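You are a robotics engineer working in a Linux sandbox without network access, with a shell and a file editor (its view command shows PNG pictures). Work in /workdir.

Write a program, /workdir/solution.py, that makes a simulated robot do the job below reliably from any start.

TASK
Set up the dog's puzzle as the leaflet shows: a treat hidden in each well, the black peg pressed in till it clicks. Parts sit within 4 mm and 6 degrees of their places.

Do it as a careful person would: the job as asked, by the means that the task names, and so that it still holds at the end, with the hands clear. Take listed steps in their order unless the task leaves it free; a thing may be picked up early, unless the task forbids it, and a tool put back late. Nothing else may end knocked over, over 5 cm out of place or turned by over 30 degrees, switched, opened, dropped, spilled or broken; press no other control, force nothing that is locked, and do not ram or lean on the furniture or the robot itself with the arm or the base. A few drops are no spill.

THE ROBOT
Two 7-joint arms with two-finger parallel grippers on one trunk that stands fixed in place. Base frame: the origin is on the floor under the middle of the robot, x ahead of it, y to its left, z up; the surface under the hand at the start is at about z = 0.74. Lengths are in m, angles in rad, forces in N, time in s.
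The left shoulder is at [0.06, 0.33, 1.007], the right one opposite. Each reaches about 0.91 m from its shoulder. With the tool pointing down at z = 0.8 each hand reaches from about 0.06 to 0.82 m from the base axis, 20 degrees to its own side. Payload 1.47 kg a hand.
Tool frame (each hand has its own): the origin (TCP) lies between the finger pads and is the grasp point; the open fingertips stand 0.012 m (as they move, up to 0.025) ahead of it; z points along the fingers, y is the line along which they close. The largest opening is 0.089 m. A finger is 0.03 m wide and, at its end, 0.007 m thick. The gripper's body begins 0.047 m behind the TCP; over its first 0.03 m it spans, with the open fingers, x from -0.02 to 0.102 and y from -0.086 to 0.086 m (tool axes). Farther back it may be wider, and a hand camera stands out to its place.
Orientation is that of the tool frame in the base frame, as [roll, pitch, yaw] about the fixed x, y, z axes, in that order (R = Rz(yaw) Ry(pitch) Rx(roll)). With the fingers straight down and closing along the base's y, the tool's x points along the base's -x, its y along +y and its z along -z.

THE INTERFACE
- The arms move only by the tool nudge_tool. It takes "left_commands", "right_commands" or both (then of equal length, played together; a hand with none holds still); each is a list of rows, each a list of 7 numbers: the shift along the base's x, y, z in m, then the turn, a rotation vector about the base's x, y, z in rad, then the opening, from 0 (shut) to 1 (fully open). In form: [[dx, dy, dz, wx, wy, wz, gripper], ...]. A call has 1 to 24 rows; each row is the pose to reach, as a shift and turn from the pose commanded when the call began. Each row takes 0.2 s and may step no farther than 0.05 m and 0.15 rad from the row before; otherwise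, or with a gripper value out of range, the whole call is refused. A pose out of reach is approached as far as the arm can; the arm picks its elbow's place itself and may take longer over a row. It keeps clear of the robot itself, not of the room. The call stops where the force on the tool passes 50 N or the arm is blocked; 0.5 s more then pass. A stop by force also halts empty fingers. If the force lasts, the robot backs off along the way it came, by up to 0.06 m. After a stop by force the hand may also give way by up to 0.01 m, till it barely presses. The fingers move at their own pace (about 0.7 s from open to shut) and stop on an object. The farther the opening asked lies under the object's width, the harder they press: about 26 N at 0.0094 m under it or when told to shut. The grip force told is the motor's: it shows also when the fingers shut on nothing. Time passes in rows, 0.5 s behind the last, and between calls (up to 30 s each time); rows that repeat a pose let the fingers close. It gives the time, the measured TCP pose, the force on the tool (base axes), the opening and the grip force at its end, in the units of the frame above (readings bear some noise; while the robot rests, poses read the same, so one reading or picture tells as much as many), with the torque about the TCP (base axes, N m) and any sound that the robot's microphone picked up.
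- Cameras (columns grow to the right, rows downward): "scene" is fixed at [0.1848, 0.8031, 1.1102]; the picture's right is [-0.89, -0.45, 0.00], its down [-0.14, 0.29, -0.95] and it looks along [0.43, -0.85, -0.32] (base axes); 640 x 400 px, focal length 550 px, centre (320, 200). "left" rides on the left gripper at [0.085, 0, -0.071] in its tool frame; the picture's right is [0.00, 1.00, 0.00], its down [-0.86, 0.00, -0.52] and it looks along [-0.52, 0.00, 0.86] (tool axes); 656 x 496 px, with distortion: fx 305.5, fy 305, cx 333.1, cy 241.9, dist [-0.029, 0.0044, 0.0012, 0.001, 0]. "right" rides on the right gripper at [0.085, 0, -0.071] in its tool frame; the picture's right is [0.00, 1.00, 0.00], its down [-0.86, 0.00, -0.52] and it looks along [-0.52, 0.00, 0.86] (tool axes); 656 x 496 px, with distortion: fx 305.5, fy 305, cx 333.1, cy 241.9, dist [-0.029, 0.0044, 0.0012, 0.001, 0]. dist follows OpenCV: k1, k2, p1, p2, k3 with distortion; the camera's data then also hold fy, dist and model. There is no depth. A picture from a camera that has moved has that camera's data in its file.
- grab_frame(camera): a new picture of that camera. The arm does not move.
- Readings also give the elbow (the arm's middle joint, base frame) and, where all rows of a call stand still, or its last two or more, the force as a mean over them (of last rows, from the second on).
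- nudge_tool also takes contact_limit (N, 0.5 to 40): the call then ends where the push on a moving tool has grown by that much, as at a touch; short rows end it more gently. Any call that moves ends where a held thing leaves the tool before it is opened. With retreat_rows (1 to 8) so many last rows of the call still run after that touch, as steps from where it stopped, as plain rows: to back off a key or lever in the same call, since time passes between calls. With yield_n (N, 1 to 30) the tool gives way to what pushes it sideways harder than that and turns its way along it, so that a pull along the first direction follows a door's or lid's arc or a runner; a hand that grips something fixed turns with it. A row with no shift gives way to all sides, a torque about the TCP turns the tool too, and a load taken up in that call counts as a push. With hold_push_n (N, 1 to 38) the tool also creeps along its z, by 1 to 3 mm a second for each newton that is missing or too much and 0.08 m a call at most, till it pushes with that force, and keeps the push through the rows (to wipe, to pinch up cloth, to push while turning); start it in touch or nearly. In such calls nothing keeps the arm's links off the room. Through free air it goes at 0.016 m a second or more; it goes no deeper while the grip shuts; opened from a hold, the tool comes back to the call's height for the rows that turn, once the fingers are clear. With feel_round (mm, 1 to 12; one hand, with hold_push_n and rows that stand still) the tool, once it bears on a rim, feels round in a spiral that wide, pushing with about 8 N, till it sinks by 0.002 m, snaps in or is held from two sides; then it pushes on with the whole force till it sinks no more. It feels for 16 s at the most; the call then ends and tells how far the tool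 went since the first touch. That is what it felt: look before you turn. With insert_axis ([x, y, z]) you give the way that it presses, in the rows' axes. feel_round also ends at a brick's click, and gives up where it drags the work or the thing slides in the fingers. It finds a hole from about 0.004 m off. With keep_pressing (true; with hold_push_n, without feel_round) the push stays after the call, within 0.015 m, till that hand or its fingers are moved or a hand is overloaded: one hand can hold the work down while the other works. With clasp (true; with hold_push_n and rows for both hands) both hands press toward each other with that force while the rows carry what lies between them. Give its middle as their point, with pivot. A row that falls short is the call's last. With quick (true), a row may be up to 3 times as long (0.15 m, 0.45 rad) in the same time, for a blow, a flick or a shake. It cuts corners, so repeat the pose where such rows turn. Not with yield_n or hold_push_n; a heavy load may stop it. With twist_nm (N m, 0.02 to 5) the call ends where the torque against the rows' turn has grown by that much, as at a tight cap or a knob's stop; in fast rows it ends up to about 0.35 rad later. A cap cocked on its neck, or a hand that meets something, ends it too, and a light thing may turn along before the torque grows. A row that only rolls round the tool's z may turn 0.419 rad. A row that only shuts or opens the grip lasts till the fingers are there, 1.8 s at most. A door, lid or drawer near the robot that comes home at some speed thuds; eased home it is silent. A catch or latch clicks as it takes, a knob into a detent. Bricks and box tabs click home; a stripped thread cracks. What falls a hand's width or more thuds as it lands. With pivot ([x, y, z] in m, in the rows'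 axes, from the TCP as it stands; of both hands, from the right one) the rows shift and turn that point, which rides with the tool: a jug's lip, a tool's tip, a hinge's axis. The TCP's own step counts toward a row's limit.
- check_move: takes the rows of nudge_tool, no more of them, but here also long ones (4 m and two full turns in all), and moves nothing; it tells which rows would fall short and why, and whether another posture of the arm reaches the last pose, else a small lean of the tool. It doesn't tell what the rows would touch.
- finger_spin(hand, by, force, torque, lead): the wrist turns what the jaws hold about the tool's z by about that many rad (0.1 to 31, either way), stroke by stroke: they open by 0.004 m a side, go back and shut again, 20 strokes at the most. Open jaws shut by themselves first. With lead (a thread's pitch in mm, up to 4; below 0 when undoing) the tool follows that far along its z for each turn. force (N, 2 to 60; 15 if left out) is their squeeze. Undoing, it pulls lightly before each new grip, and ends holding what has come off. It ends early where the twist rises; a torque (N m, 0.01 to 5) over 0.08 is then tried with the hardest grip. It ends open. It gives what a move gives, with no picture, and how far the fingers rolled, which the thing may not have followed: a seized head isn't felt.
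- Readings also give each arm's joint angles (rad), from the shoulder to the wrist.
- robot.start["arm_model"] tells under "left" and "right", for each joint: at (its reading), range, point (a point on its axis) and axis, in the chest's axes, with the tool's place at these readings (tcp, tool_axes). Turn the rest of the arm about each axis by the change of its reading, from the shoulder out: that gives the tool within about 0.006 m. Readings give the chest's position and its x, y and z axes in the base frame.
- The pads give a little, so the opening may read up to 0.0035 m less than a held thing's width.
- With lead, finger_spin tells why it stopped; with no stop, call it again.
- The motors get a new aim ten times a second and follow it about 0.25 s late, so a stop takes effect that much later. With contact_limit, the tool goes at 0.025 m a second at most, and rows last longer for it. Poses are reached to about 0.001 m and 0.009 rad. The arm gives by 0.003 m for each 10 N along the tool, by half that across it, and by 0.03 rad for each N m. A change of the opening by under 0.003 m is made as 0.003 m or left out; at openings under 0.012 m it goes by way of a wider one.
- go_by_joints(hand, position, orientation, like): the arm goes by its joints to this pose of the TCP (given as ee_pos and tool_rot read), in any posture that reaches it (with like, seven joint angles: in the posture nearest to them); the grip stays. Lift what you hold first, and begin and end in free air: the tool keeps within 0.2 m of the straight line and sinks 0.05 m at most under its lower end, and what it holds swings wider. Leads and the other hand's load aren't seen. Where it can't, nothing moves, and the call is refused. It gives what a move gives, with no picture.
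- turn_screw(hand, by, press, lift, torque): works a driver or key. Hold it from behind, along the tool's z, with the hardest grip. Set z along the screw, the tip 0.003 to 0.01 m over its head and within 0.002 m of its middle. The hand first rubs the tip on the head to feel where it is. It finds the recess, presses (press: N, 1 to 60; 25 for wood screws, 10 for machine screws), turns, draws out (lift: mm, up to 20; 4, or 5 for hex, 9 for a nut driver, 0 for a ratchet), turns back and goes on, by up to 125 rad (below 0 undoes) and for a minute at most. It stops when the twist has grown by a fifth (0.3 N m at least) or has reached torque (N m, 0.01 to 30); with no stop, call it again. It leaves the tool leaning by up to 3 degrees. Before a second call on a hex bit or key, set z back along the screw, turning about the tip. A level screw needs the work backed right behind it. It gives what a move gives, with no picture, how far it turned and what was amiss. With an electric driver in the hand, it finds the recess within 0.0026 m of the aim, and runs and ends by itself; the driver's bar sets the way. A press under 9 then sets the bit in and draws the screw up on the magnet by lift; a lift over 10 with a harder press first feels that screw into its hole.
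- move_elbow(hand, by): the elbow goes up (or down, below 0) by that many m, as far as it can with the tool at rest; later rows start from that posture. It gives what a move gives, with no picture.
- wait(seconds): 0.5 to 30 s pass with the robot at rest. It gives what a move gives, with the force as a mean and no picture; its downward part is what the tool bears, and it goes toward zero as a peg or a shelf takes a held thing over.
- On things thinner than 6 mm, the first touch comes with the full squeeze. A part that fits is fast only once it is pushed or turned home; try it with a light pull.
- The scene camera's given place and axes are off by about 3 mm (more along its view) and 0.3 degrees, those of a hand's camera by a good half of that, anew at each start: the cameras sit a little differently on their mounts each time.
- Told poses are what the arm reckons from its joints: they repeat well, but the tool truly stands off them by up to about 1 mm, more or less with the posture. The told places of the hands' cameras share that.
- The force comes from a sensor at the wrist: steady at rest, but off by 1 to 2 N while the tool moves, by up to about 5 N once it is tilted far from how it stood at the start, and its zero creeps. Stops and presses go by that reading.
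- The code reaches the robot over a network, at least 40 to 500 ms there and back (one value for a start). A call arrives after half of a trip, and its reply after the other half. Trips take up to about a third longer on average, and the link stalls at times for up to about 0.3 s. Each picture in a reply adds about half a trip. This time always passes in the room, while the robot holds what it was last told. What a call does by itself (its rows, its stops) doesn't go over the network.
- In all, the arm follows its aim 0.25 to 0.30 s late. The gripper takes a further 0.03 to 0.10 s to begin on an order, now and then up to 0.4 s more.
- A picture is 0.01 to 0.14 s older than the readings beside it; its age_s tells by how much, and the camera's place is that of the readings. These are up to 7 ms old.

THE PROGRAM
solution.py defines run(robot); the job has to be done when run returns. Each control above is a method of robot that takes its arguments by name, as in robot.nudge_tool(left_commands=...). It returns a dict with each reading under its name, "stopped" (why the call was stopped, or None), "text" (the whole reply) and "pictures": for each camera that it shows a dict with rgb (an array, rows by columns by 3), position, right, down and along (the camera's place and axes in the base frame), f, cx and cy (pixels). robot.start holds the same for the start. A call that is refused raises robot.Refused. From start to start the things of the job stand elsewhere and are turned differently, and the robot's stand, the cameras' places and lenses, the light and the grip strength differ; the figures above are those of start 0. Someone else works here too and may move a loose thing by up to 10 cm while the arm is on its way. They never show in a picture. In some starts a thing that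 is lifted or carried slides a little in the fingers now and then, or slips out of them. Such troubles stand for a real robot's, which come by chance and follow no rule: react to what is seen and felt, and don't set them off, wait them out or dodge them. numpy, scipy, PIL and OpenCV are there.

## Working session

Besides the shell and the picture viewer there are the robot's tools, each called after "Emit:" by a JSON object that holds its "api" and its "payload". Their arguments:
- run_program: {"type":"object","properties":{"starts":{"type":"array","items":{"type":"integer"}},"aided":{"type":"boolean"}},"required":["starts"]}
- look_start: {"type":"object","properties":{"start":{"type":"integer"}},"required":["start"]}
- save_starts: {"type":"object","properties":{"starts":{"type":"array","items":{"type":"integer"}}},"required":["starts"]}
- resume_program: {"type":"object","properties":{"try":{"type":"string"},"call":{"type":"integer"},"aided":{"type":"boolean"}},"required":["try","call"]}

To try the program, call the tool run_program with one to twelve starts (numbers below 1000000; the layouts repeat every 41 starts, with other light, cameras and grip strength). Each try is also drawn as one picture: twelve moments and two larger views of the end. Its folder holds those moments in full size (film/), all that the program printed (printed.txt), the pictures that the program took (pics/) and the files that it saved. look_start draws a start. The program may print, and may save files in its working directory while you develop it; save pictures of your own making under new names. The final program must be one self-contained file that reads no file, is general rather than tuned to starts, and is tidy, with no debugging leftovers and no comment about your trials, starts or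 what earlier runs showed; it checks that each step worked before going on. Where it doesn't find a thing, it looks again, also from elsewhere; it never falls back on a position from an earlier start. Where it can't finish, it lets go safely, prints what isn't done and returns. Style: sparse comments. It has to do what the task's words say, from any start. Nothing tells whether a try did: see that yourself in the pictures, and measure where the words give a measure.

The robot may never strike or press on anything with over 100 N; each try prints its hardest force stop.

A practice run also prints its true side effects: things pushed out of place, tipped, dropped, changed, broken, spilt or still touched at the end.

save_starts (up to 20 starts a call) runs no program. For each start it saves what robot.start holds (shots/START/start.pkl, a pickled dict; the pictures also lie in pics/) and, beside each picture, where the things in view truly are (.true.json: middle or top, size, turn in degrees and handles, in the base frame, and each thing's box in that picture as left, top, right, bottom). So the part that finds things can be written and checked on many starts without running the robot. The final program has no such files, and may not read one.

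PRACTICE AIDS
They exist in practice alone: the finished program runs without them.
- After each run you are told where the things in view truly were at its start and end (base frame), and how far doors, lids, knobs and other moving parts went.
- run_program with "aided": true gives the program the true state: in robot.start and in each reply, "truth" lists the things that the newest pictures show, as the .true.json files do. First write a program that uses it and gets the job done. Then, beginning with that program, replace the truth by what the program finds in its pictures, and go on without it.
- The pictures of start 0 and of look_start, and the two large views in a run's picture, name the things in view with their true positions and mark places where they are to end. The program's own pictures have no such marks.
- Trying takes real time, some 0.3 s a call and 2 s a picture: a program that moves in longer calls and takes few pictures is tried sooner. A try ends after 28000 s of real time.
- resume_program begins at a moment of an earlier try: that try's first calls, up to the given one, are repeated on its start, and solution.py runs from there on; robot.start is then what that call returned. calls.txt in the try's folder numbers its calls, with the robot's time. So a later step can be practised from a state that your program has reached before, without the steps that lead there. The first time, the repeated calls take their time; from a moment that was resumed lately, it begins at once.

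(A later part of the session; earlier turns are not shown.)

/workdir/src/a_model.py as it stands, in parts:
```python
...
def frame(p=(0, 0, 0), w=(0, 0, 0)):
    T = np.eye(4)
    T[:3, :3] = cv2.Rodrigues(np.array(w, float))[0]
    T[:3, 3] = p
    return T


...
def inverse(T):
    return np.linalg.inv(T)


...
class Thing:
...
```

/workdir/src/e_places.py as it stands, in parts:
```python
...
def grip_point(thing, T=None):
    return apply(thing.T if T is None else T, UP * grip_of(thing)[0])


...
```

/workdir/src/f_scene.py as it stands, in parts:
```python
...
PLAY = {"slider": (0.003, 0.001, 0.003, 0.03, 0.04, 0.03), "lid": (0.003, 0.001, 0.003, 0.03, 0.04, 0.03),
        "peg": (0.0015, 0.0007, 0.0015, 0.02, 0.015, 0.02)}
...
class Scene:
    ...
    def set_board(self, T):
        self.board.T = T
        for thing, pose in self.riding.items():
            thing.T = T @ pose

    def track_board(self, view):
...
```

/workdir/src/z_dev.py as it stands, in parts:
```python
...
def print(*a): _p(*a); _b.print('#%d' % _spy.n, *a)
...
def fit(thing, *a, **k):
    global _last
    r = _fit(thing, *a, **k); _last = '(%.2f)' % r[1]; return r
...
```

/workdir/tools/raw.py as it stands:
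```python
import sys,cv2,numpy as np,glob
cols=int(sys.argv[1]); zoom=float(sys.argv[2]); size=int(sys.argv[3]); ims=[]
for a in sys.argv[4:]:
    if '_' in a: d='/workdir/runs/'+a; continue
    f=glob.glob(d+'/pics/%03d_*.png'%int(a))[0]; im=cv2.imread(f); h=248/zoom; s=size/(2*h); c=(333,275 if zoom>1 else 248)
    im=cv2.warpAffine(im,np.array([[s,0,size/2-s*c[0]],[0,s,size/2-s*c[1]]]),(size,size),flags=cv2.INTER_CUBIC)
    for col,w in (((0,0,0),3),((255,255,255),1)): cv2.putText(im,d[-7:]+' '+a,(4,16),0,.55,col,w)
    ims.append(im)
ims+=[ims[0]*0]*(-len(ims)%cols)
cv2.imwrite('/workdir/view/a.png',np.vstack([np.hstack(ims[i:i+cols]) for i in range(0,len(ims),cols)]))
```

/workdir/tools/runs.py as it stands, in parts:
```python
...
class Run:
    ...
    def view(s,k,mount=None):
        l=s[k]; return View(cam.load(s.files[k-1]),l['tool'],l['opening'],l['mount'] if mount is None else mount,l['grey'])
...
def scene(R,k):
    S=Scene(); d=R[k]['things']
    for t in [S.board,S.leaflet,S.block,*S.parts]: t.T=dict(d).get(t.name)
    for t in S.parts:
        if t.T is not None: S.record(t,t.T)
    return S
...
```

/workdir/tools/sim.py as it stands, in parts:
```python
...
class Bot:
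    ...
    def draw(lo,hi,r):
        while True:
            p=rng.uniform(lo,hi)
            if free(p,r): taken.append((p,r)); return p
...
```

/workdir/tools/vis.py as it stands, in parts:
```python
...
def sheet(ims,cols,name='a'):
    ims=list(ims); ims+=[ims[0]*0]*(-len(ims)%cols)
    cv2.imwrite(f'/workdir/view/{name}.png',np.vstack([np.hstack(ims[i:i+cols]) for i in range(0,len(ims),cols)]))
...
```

```bash
cd /workdir; grep -h -A7 "sight_load.* peg .*lean [0-9]\.[0-9] " runs/02[0-4]_*/log.txt runs/01[7-9]_*/log.txt | grep -c feel_round;  grep -h "sight_load.* peg .*lean [0-9]\.[0-9] " runs/02[0-4]_*/log.txt runs/01[7-9]_*/log.txt | cut -c1-170
```

```text
17
    sight_load (0.69) grip [-8.06  0.34 16.83] axis [-0.57 -0.01 -0.82] peg [503.16 -46.44 824.57] yaw -59.1 lean 0.2 | err [ 0.16  0.56 -1.43] yaw 148.0 tilt 0
    sight_load (0.65) grip [-6.75  0.14 18.15] axis [-0.65 -0.   -0.76] peg [ 627.39 -132.5   825.16] yaw 79.9 lean 0.2 | err [-0.61 -0.5  -0.84] yaw 51.0 tilt 0
    sight_load (0.91) grip [-6.55 -0.21 16.88] axis [-0.65  0.01 -0.76] peg [620.54 -64.44 824.99] yaw 19.8 lean 1.0 | err [ 0.54  0.56 -0.01] yaw 13.0 tilt 1
    sight_load (0.78) grip [-4.86  0.27 18.67] axis [-0.65 -0.01 -0.76] peg [ 611.96 -202.55  822.74] yaw 120.6 lean 1.4 | err [-0.04 -0.55 -0.26] yaw -33.0 tilt 1
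    sight_load (0.80) grip [-6.6  -0.47 17.47] axis [-0.57  0.01 -0.82] peg [623.84  35.85 825.99] yaw 120.2 lean 0.9 | err [-0.16  0.85  0.99] yaw -86.0 tilt 0
    sight_load (0.66) grip [-7.46 -0.1  18.28] axis [-0.57  0.   -0.82] peg [500.36  13.91 823.73] yaw 178.9 lean 0.4 | err [ 0.36  0.91 -1.27] yaw -42.0 tilt 1
    sight_load (0.63) grip [-6.72 -0.32 18.31] axis [-0.65 -0.   -0.76] peg [ 598.58 -112.87  824.19] yaw 99.9 lean 0.3 | err [ 0.58  0.13 -0.81] yaw -106.0 tilt 0
    sight_load (0.73) grip [-5.18 -0.06 18.34] axis [-0.57  0.01 -0.82] peg [ 579.79 -104.81  824.35] yaw -19.9 lean 0.4 | err [-0.21  0.19 -0.65] yaw -88.0 tilt 1
    sight_load (0.78) grip [-4.86  0.41 18.49] axis [-0.65 -0.01 -0.76] peg [581.89  30.67 823.  ] yaw 119.5 lean 0.6 | err [-0.11 -1.33 -1.  ] yaw 175.0 tilt 0
    sight_load (0.66) grip [-7.15  0.3  22.16] axis [-0.65 -0.   -0.76] peg [ 497.05 -168.63  823.39] yaw 100.4 lean 0.3 | err [ 0.05 -0.63 -0.61] yaw 116.0 tilt 1
    sight_load (0.87) grip [-7.07 -0.12 16.64] axis [-0.65 -0.   -0.76] peg [569.77 -37.86 824.12] yaw -29.6 lean 0.1 | err [-1.23  0.14  0.12] yaw -131.0 tilt 1
    sight_load (0.86) grip [-6.4  -0.51 17.89] axis [-0.65  0.   -0.76] peg [537.78  -1.88 823.56] yaw -20.3 lean 0.6 | err [-0.22 -0.88 -0.44] yaw -44.0 tilt 1
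    sight_load (0.40) grip [ 8.22 -0.27 15.69] axis [ 0.47  0.   -0.88] peg [ 480.78 -117.92  824.91] yaw 23.3 lean 0.2 | err [ 0.78  0.08 -0.09] yaw 6.0 tilt 2
    sight_load (0.62) grip [-6.93  0.69 19.17] axis [-0.49 -0.02 -0.87] peg [ 507.84 -106.93  824.92] yaw 59.9 lean 0.1 | err [-0.16  1.07 -0.08] yaw 70.0 tilt 0
    sight_load (0.56) grip [-8.24  0.34 17.8 ] axis [-0.57 -0.01 -0.82] peg [ 501.74 -140.6   825.95] yaw 100.1 lean 0.6 | err [-0.26  0.4  -1.05] yaw -60.0 tilt 1
    sight_load (0.71) grip [-7.35 -0.2  18.16] axis [-0.64  0.   -0.77] peg [ 650.63 -136.14  823.95] yaw 100.2 lean 0.6 | err [ 0.63 -0.14 -1.05] yaw 103.0 tilt 1
    sight_load (0.76) grip [-5.89 -0.09 17.29] axis [-0.65 -0.   -0.76] peg [637.71 -87.83 825.15] yaw 120.7 lean 0.4 | err [-0.29 -0.83 -0.85] yaw -31.0 tilt 1
    sight_load (0.72) grip [-5.72  0.03 19.2 ] axis [-0.49 -0.01 -0.87] peg [518.6   20.19 824.38] yaw 160.0 lean 0.5 | err [ 0.6   0.19 -0.62] yaw 6.0 tilt 1
    sight_load (0.71) grip [-6.67 -0.04 17.48] axis [-0.49  0.   -0.87] peg [ 750.31 -125.64  825.32] yaw 60.0 lean 0.5 | err [-0.69 -0.64 -0.68] yaw -146.0 tilt 0
    sight_load (0.74) grip [-6.5  -0.16 17.69] axis [-0.64  0.01 -0.76] peg [536.76 -29.66 824.94] yaw -60.1 lean 0.9 | err [-0.24  0.34 -0.06] yaw -90.0 tilt 1
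    sight_load (0.67) grip [-7.19 -0.84 19.22] axis [-0.56  0.   -0.83] peg [ 504.65 -139.99  824.27] yaw 79.9 lean 0.2 | err [ 1.65  0.01 -1.73] yaw -86.0 tilt 1
    sight_load (0.81) grip [-6.77 -0.32 16.6 ] axis [-0.49  0.   -0.87] peg [580.7   33.55 824.23] yaw -80.1 lean 0.3 | err [-0.3   0.55 -0.77] yaw 72.0 tilt 1
    sight_load (0.64) grip [-7.09  0.66 18.86] axis [-0.57 -0.01 -0.82] peg [621.91  34.27 824.45] yaw 120.0 lean 0.9 | err [-0.09 -0.73 -0.55] yaw -88.0 tilt 0
    sight_load (0.74) grip [-8.08  0.06 18.64] axis [-0.57 -0.   -0.82] peg [ 625.27 -132.31  824.2 ] yaw 119.9 lean 0.1 | err [-0.73  0.69 -0.8 ] yaw -113.0 tilt 1
    sight_load (0.76) grip [-6.3   0.68 19.53] axis [-0.57 -0.01 -0.82] peg [ 627.19 -132.77  823.78] yaw 120.3 lean 1.1 | err [ 0.19  0.23 -1.22] yaw -103.0 tilt 1
    sight_load (0.72) grip [-7.78 -0.07 18.52] axis [-0.57 -0.01 -0.82] peg [619.7  -63.38 825.11] yaw 120.4 lean 0.3 | err [-0.3   0.62  0.11] yaw -62.0 tilt 1
    sight_load (0.95) grip [-7.89  0.54 20.47] axis [-0.81 -0.01 -0.59] peg [502.63 -46.2  825.54] yaw -31.1 lean 0.4 | err [ 0.63  0.8  -1.46] yaw -171.0 tilt 1
    sight_load (0.64) grip [-6.41  0.13 18.71] axis [-0.57 -0.01 -0.82] peg [499.27  12.15 823.39] yaw -179.9 lean 0.8 | err [-0.73  0.15 -1.61] yaw -17.0 tilt 1
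    sight_load (0.80) grip [-7.2  -0.67 19.73] axis [-0.65  0.02 -0.76] peg [ 581.5  -106.23  825.14] yaw 100.5 lean 0.2 | err [ 1.5  -1.23  0.14] yaw -47.0 tilt 1
    sight_load (0.91) grip [-7.62  0.13 19.3 ] axis [-0.81  0.   -0.59] peg [ 496.84 -167.59  825.49] yaw 140.0 lean 0.2 | err [-1.16  0.41 -0.51] yaw -85.0 tilt 1
    sight_load (0.87) grip [-6.32 -0.29 16.93] axis [-0.65 -0.   -0.76] peg [569.61 -38.6  823.96] yaw -30.9 lean 0.1 | err [-0.39  0.4  -0.04] yaw 177.0 tilt 0
    sight_load (0.75) grip [-7.56 -0.12 17.9 ] axis [-0.57 -0.01 -0.82] peg [538.62  -1.71 824.03] yaw -60.1 lean 0.3 | err [ 0.62 -0.71 -0.97] yaw 93.0 tilt 0
    sight_load (0.93) grip [-7.97 -0.63 17.1 ] axis [-0.73  0.01 -0.68] peg [595.39 -82.55 826.24] yaw 120.5 lean 1.0 | err [0.39 1.45 0.24] yaw -31.0 tilt 1
    sight_load (0.64) grip [-7.36  0.23 17.95] axis [-0.49 -0.   -0.87] peg [ 507.78 -106.25  824.85] yaw 59.9 lean 0.4 | err [-0.22  0.75 -0.15] yaw -123.0 tilt 1
    sight_load (0.49) grip [-8.26  0.22 18.87] axis [-0.57 -0.01 -0.83] peg [ 502.89 -139.67  825.29] yaw 100.0 lean 0.4 | err [-0.11  1.33 -1.71] yaw -59.0 tilt 1
    sight_load (0.63) grip [-8.18 -0.29 17.45] axis [-0.57 -0.   -0.82] peg [ 649.62 -135.52  824.09] yaw 80.3 lean 0.2 | err [ 0.62 -0.52 -1.91] yaw -129.0 tilt 0
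    sight_load (0.70) grip [-8.96 -0.72 17.35] axis [-0.57 -0.   -0.82] peg [616.28  63.83 824.97] yaw 100.5 lean 0.4 | err [ 0.28 -0.17 -2.03] yaw -54.0 tilt 1
    sight_load (0.86) grip [-6.58 -0.12 18.67] axis [-0.73  0.01 -0.68] peg [ 515.09 -130.79  824.55] yaw 100.0 lean 0.6 | err [ 0.09  0.21 -0.45] yaw -93.0 tilt 1
    sight_load (0.95) grip [-7.55  0.25 22.2 ] axis [-0.81  0.01 -0.59] peg [ 516.43 -133.68  824.78] yaw 111.8 lean 0.4 | err [-0.57  0.32 -1.22] yaw -114.0 tilt 0
    sight_load (0.75) grip [-5.95  0.11 18.24] axis [-0.5   0.   -0.87] peg [581.4   32.87 823.91] yaw -80.1 lean 0.2 | err [-0.6   0.87 -0.09] yaw 72.0 tilt 0
    sight_load (0.78) grip [-6.52 -0.5  17.51] axis [-0.57  0.01 -0.82] peg [625.02  35.47 825.17] yaw 120.0 lean 1.4 | err [0.02 0.47 1.17] yaw -86.0 tilt 1
```

```bash
cd /workdir/tools; python raw.py 3 1.3 520 023_start20 206 214 219 222 230 241; for k in 214 219 222 230; do cat ../runs/023_start20/pics/${k}_right.json | cut -c1-170; echo; done
```

```text
{"position": [0.54, -0.2898, 0.9294], "right": [-1.0, 0.0015, 0.0038], "down": [0.0007, 0.9808, -0.1947], "along": [-0.004, -0.1947, -0.9808], "f": 305.5, "cx": 333.1, "c

{"position": [0.5397, -0.2881, 0.91], "right": [-1.0, 0.0015, -0.0017], "down": [0.0018, 0.981, -0.1941], "along": [0.0015, -0.1941, -0.981], "f": 305.5, "cx": 333.1, "cy

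{"position": [0.6152, -0.2146, 0.8532], "right": [-0.9841, 0.1779, -0.0009], "down": [0.0561, 0.3151, 0.9474], "along": [0.1687, 0.9322, -0.3201], "f": 305.5, "cx": 333.1

{"position": [0.6215, -0.2204, 0.8486], "right": [-0.9897, 0.1433, -0.0014], "down": [0.0422, 0.3004, 0.9529], "along": [0.137, 0.9431, -0.3033], "f": 305.5, "cx": 333.1,
```

View /workdir/view/a.png

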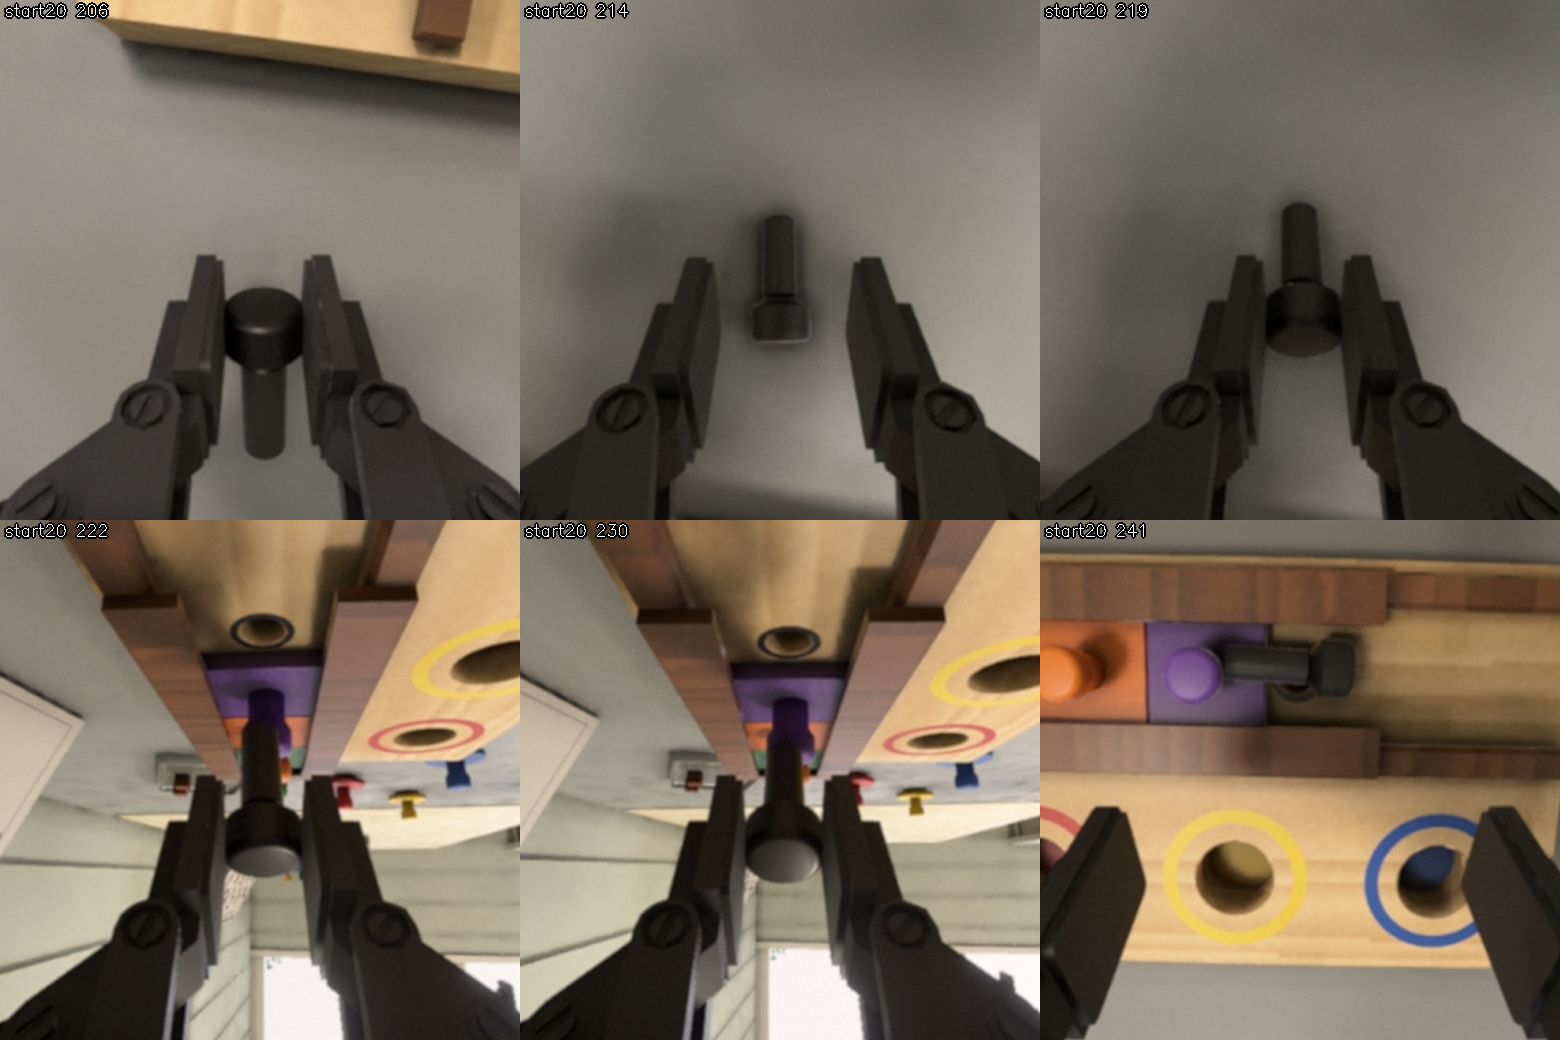

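```bash
cd /workdir/tools; cat > t33.py <<'E'
from runs import *
R=Run('024_start20'); mount=R[36]['mount']; print(mount*1000)
d='/workdir/runs/023_start20/pics/'
S=scene(R,37)
grey=view(d+'011_right.png').grey
held=R[37]['held']; peg=S.peg; looks=Thing('peg','peg','dark'); ims=[]
for k in (219,222,230):
    v=view(d+'%d_right.png'%k,.0236,grey,mount)
    about=v.tool@frame(grip_point(peg,held))
    T,share=fit(looks,v.tool@held,[v],PLAY['peg'],(14,10,6,4,3,2),about)
    ims.append(draw(v,[(looks,v.tool@held)],((333,275),90),500,False))
    held=inverse(v.tool)@T
    print(k,share,'grip',grip_point(peg,held)*1000,'tip',held[:3,3]*1000,'axis',held[:3,2],np.degrees(np.arctan2(-held[0,2],-held[2,2])))
    ims.append(draw(v,[(looks,T)],((333,275),90),500,False))
    if k>219:
        b=S.board.T.copy(); print(S.track_board(v), (S.board.T-b)[:3,3]*1000); S.set_board(b)
sheet(ims[::2]+ims[1::2],3)
E
python t33.py
```

```text
[-1.3   0.52  2.21 -0.1   2.46  0.66]Traceback (most recent call last):
  File "/workdir/tools/t33.py", line 5, in <module>
    grey=view(d+'011_right.png').grey
         ~~~~^^^^^^^^^^^^^^^^^^^
  File "/workdir/tools/vis.py", line 7, in view
    p=cam.load(path); T=frame(p['position']); T[:3,:3]=np.array([p['right'],p['down'],p['along']]).T
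  File "/workdir/tools/cam.py", line 3, in load
    d=json.load(open(path+'.json')); d['rgb']=cv2.imread(path+'.png')[:,:,::-1].copy()
                ~~~~^^^^^^^^^^^^^^
FileNotFoundError: [Errno 2] No such file or directory: '/workdir/runs/023_start20/pics/011_right.png.json'
```

View /workdir/view/a.png

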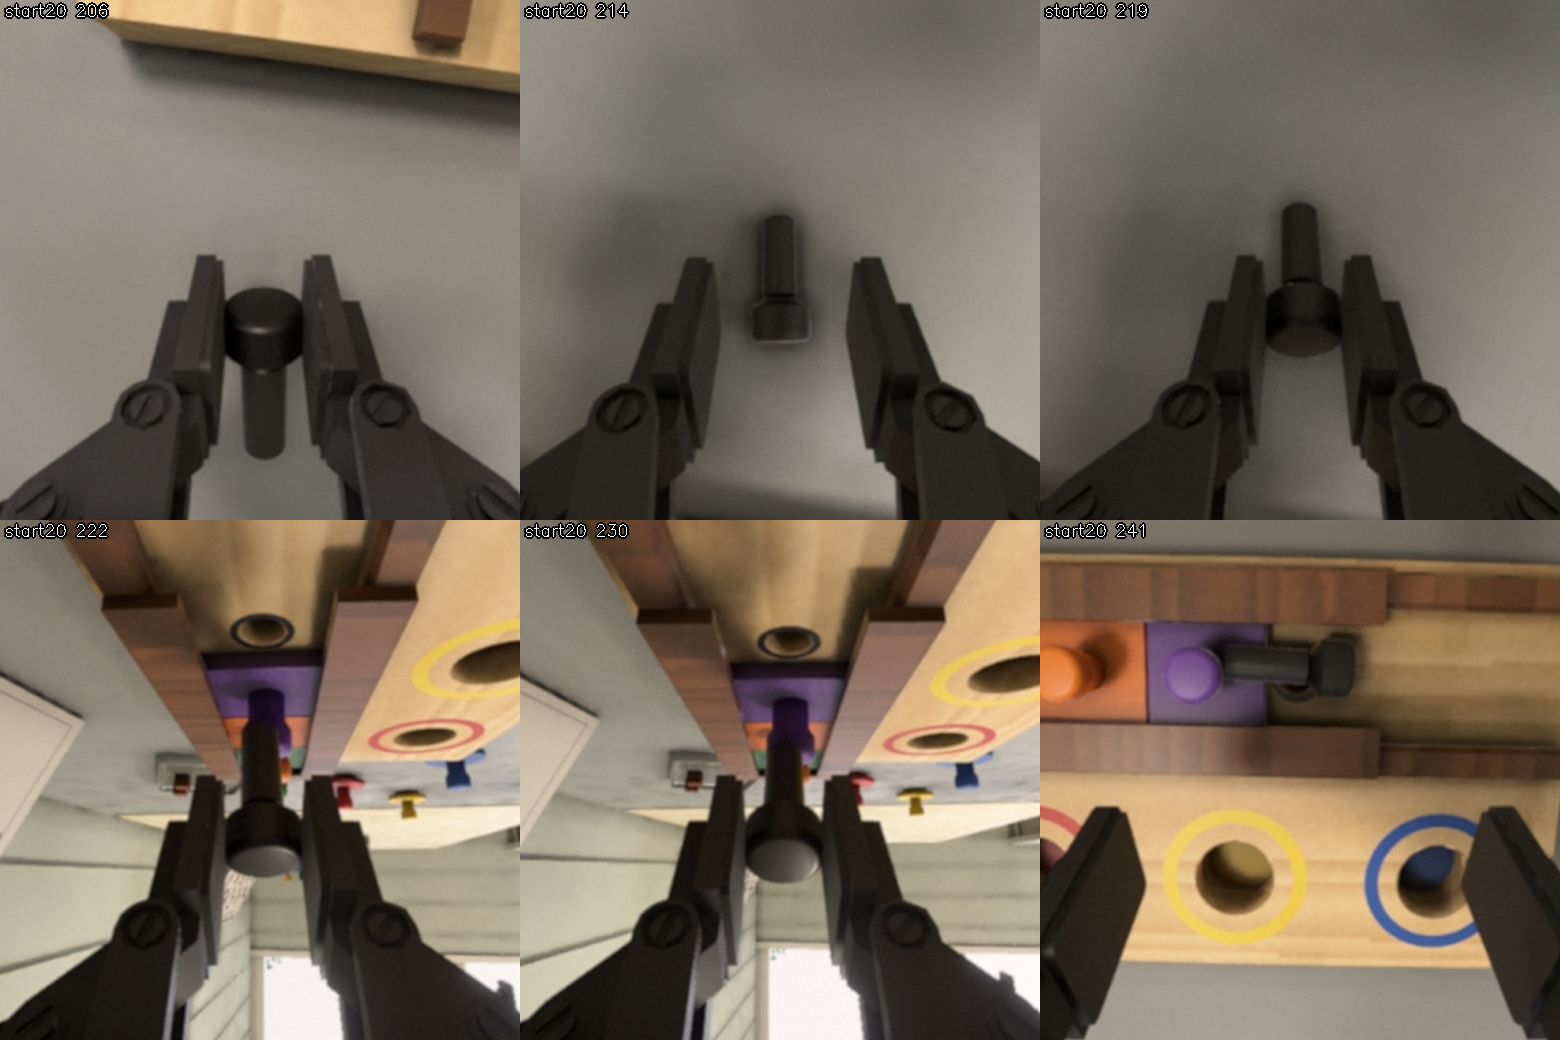

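```bash
cd /workdir/tools; sed -i "s/_right.png'/_right'/g" t33.py; python t33.py
```

```text
[-1.3   0.52  2.21 -0.1   2.46  0.66]
219 0.310126582278481 grip [-7.73 -0.5  17.66] tip [21.2  -0.56 52.13] axis [-0.64  0.   -0.77] 40.009513447048576
222 0.4774193548387097 grip [-4.67 -0.4  19.  ] tip [24.4   0.07 53.34] axis [-0.65 -0.01 -0.76] 40.25027843752608
True [-0.21 -1.35 -0.2 ]
230 0.3885350318471338 grip [-5.01  0.36 19.24] tip [23.98  1.56 53.63] axis [-0.64 -0.03 -0.76] 40.125725533809224
True [ 0.1  -1.16 -0.3 ]
```

View /workdir/view/a.png

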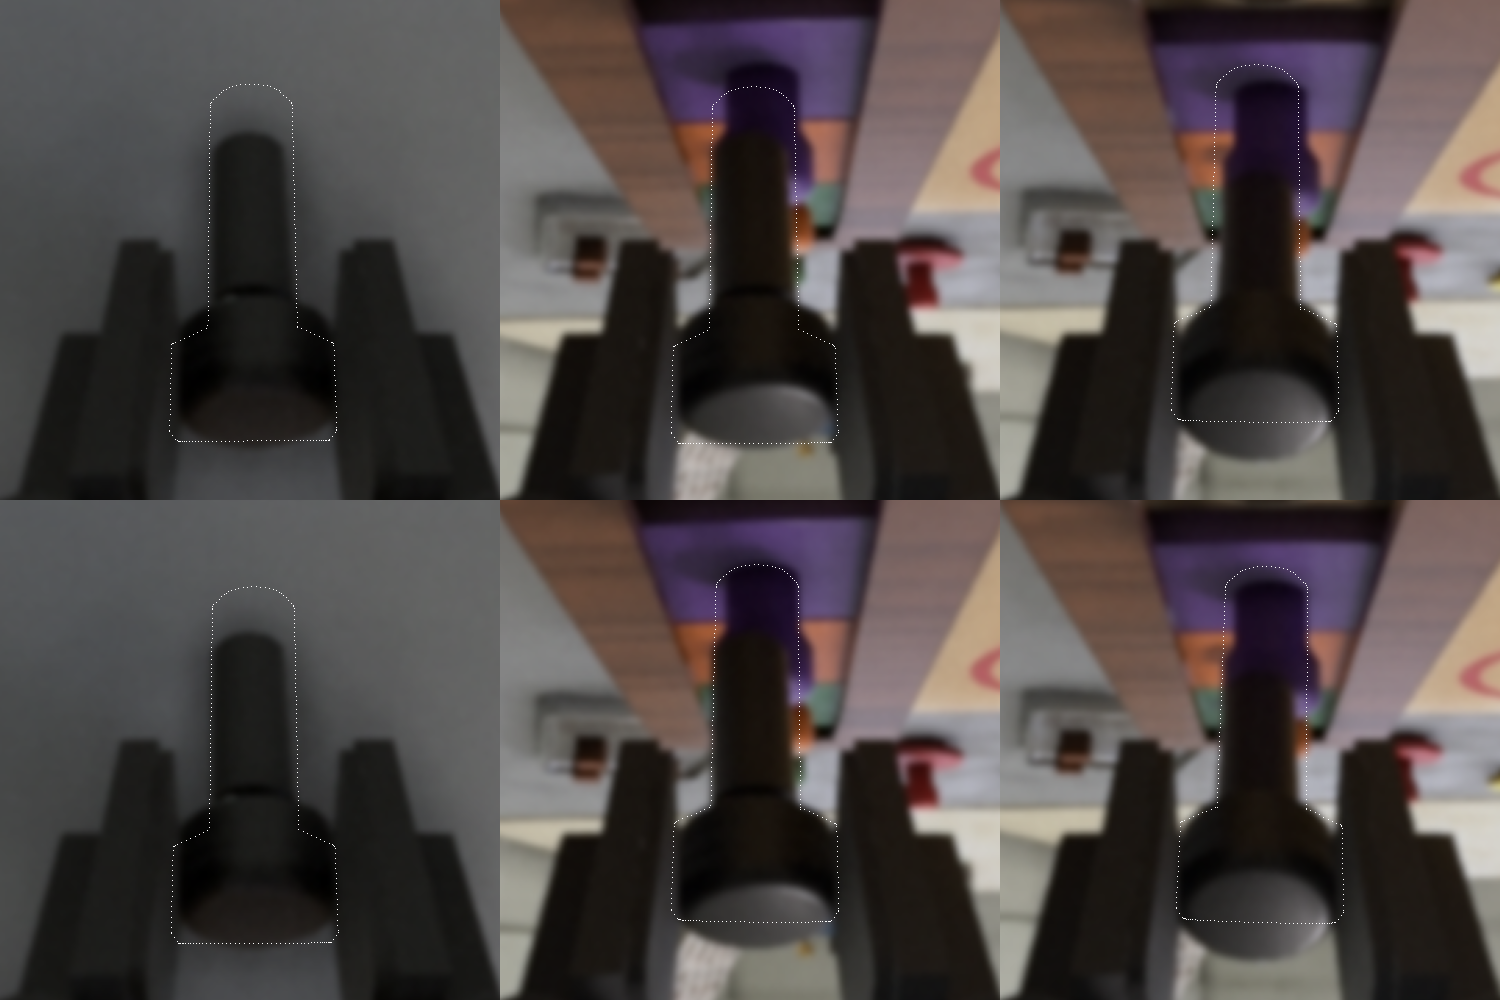

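```bash
cd /workdir/tools; ls ../runs/023_start24/pics | grep png | tr '\n' ' ' | cut -c1-1100; echo; ls ../runs/023_start24/film
```

```text
000_left.png 000_right.png 000_scene.png 010_right.png 013_right.png 015_right.png 018_right.png 022_right.png 026_left.png 028_left.png 031_left.png 033_left.png 036_left.png 038_left.png 044_right.png 048_left.png 056_left.png 065_left.png 068_left.png 075_left.png 082_left.png 085_left.png 092_left.png 099_left.png 103_right.png 110_right.png 117_right.png 129_right.png 131_right.png 143_right.png 145_right.png 152_right.png 159_right.png 170_right.png 172_right.png 179_right.png 186_right.png 197_right.png 199_right.png 204_right.png 209_right.png 211_right.png 213_right.png 215_right.png 218_right.png 221_left.png 223_left.png 225_left.png 228_left.png 232_right.png 234_right.png 237_right.png 240_right.png 245_right.png 247_right.png 254_right.png 259_left.png 261_left.png 263_left.png 266_left.png 268_left.png 270_left.png 275_left.png 278_left.png 288_left.png 295_left.png 302_left.png 308_left.png 310_left.png 316_left.png 324_left.png 326_left.png 332_left.png 339_left.png 341_left.png 347_left.png 356_left.png 358_left.png 364_left.png 370_left.png 373_left.png 380_left.pn

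00_0s.png
01_36s.png
02_91s.png
03_135s.png
04_218s.png
05_310s.png
06_482s.png
07_668s.png
08_829s.png
09_974s.png
10_1210s.png
11_1367s.png
```

```bash
cd /workdir/tools; python raw.py 4 1.3 400 023_start24 199 204 209 213 232 240 245 247 254 261 268 275
```

```text
(no output)
```

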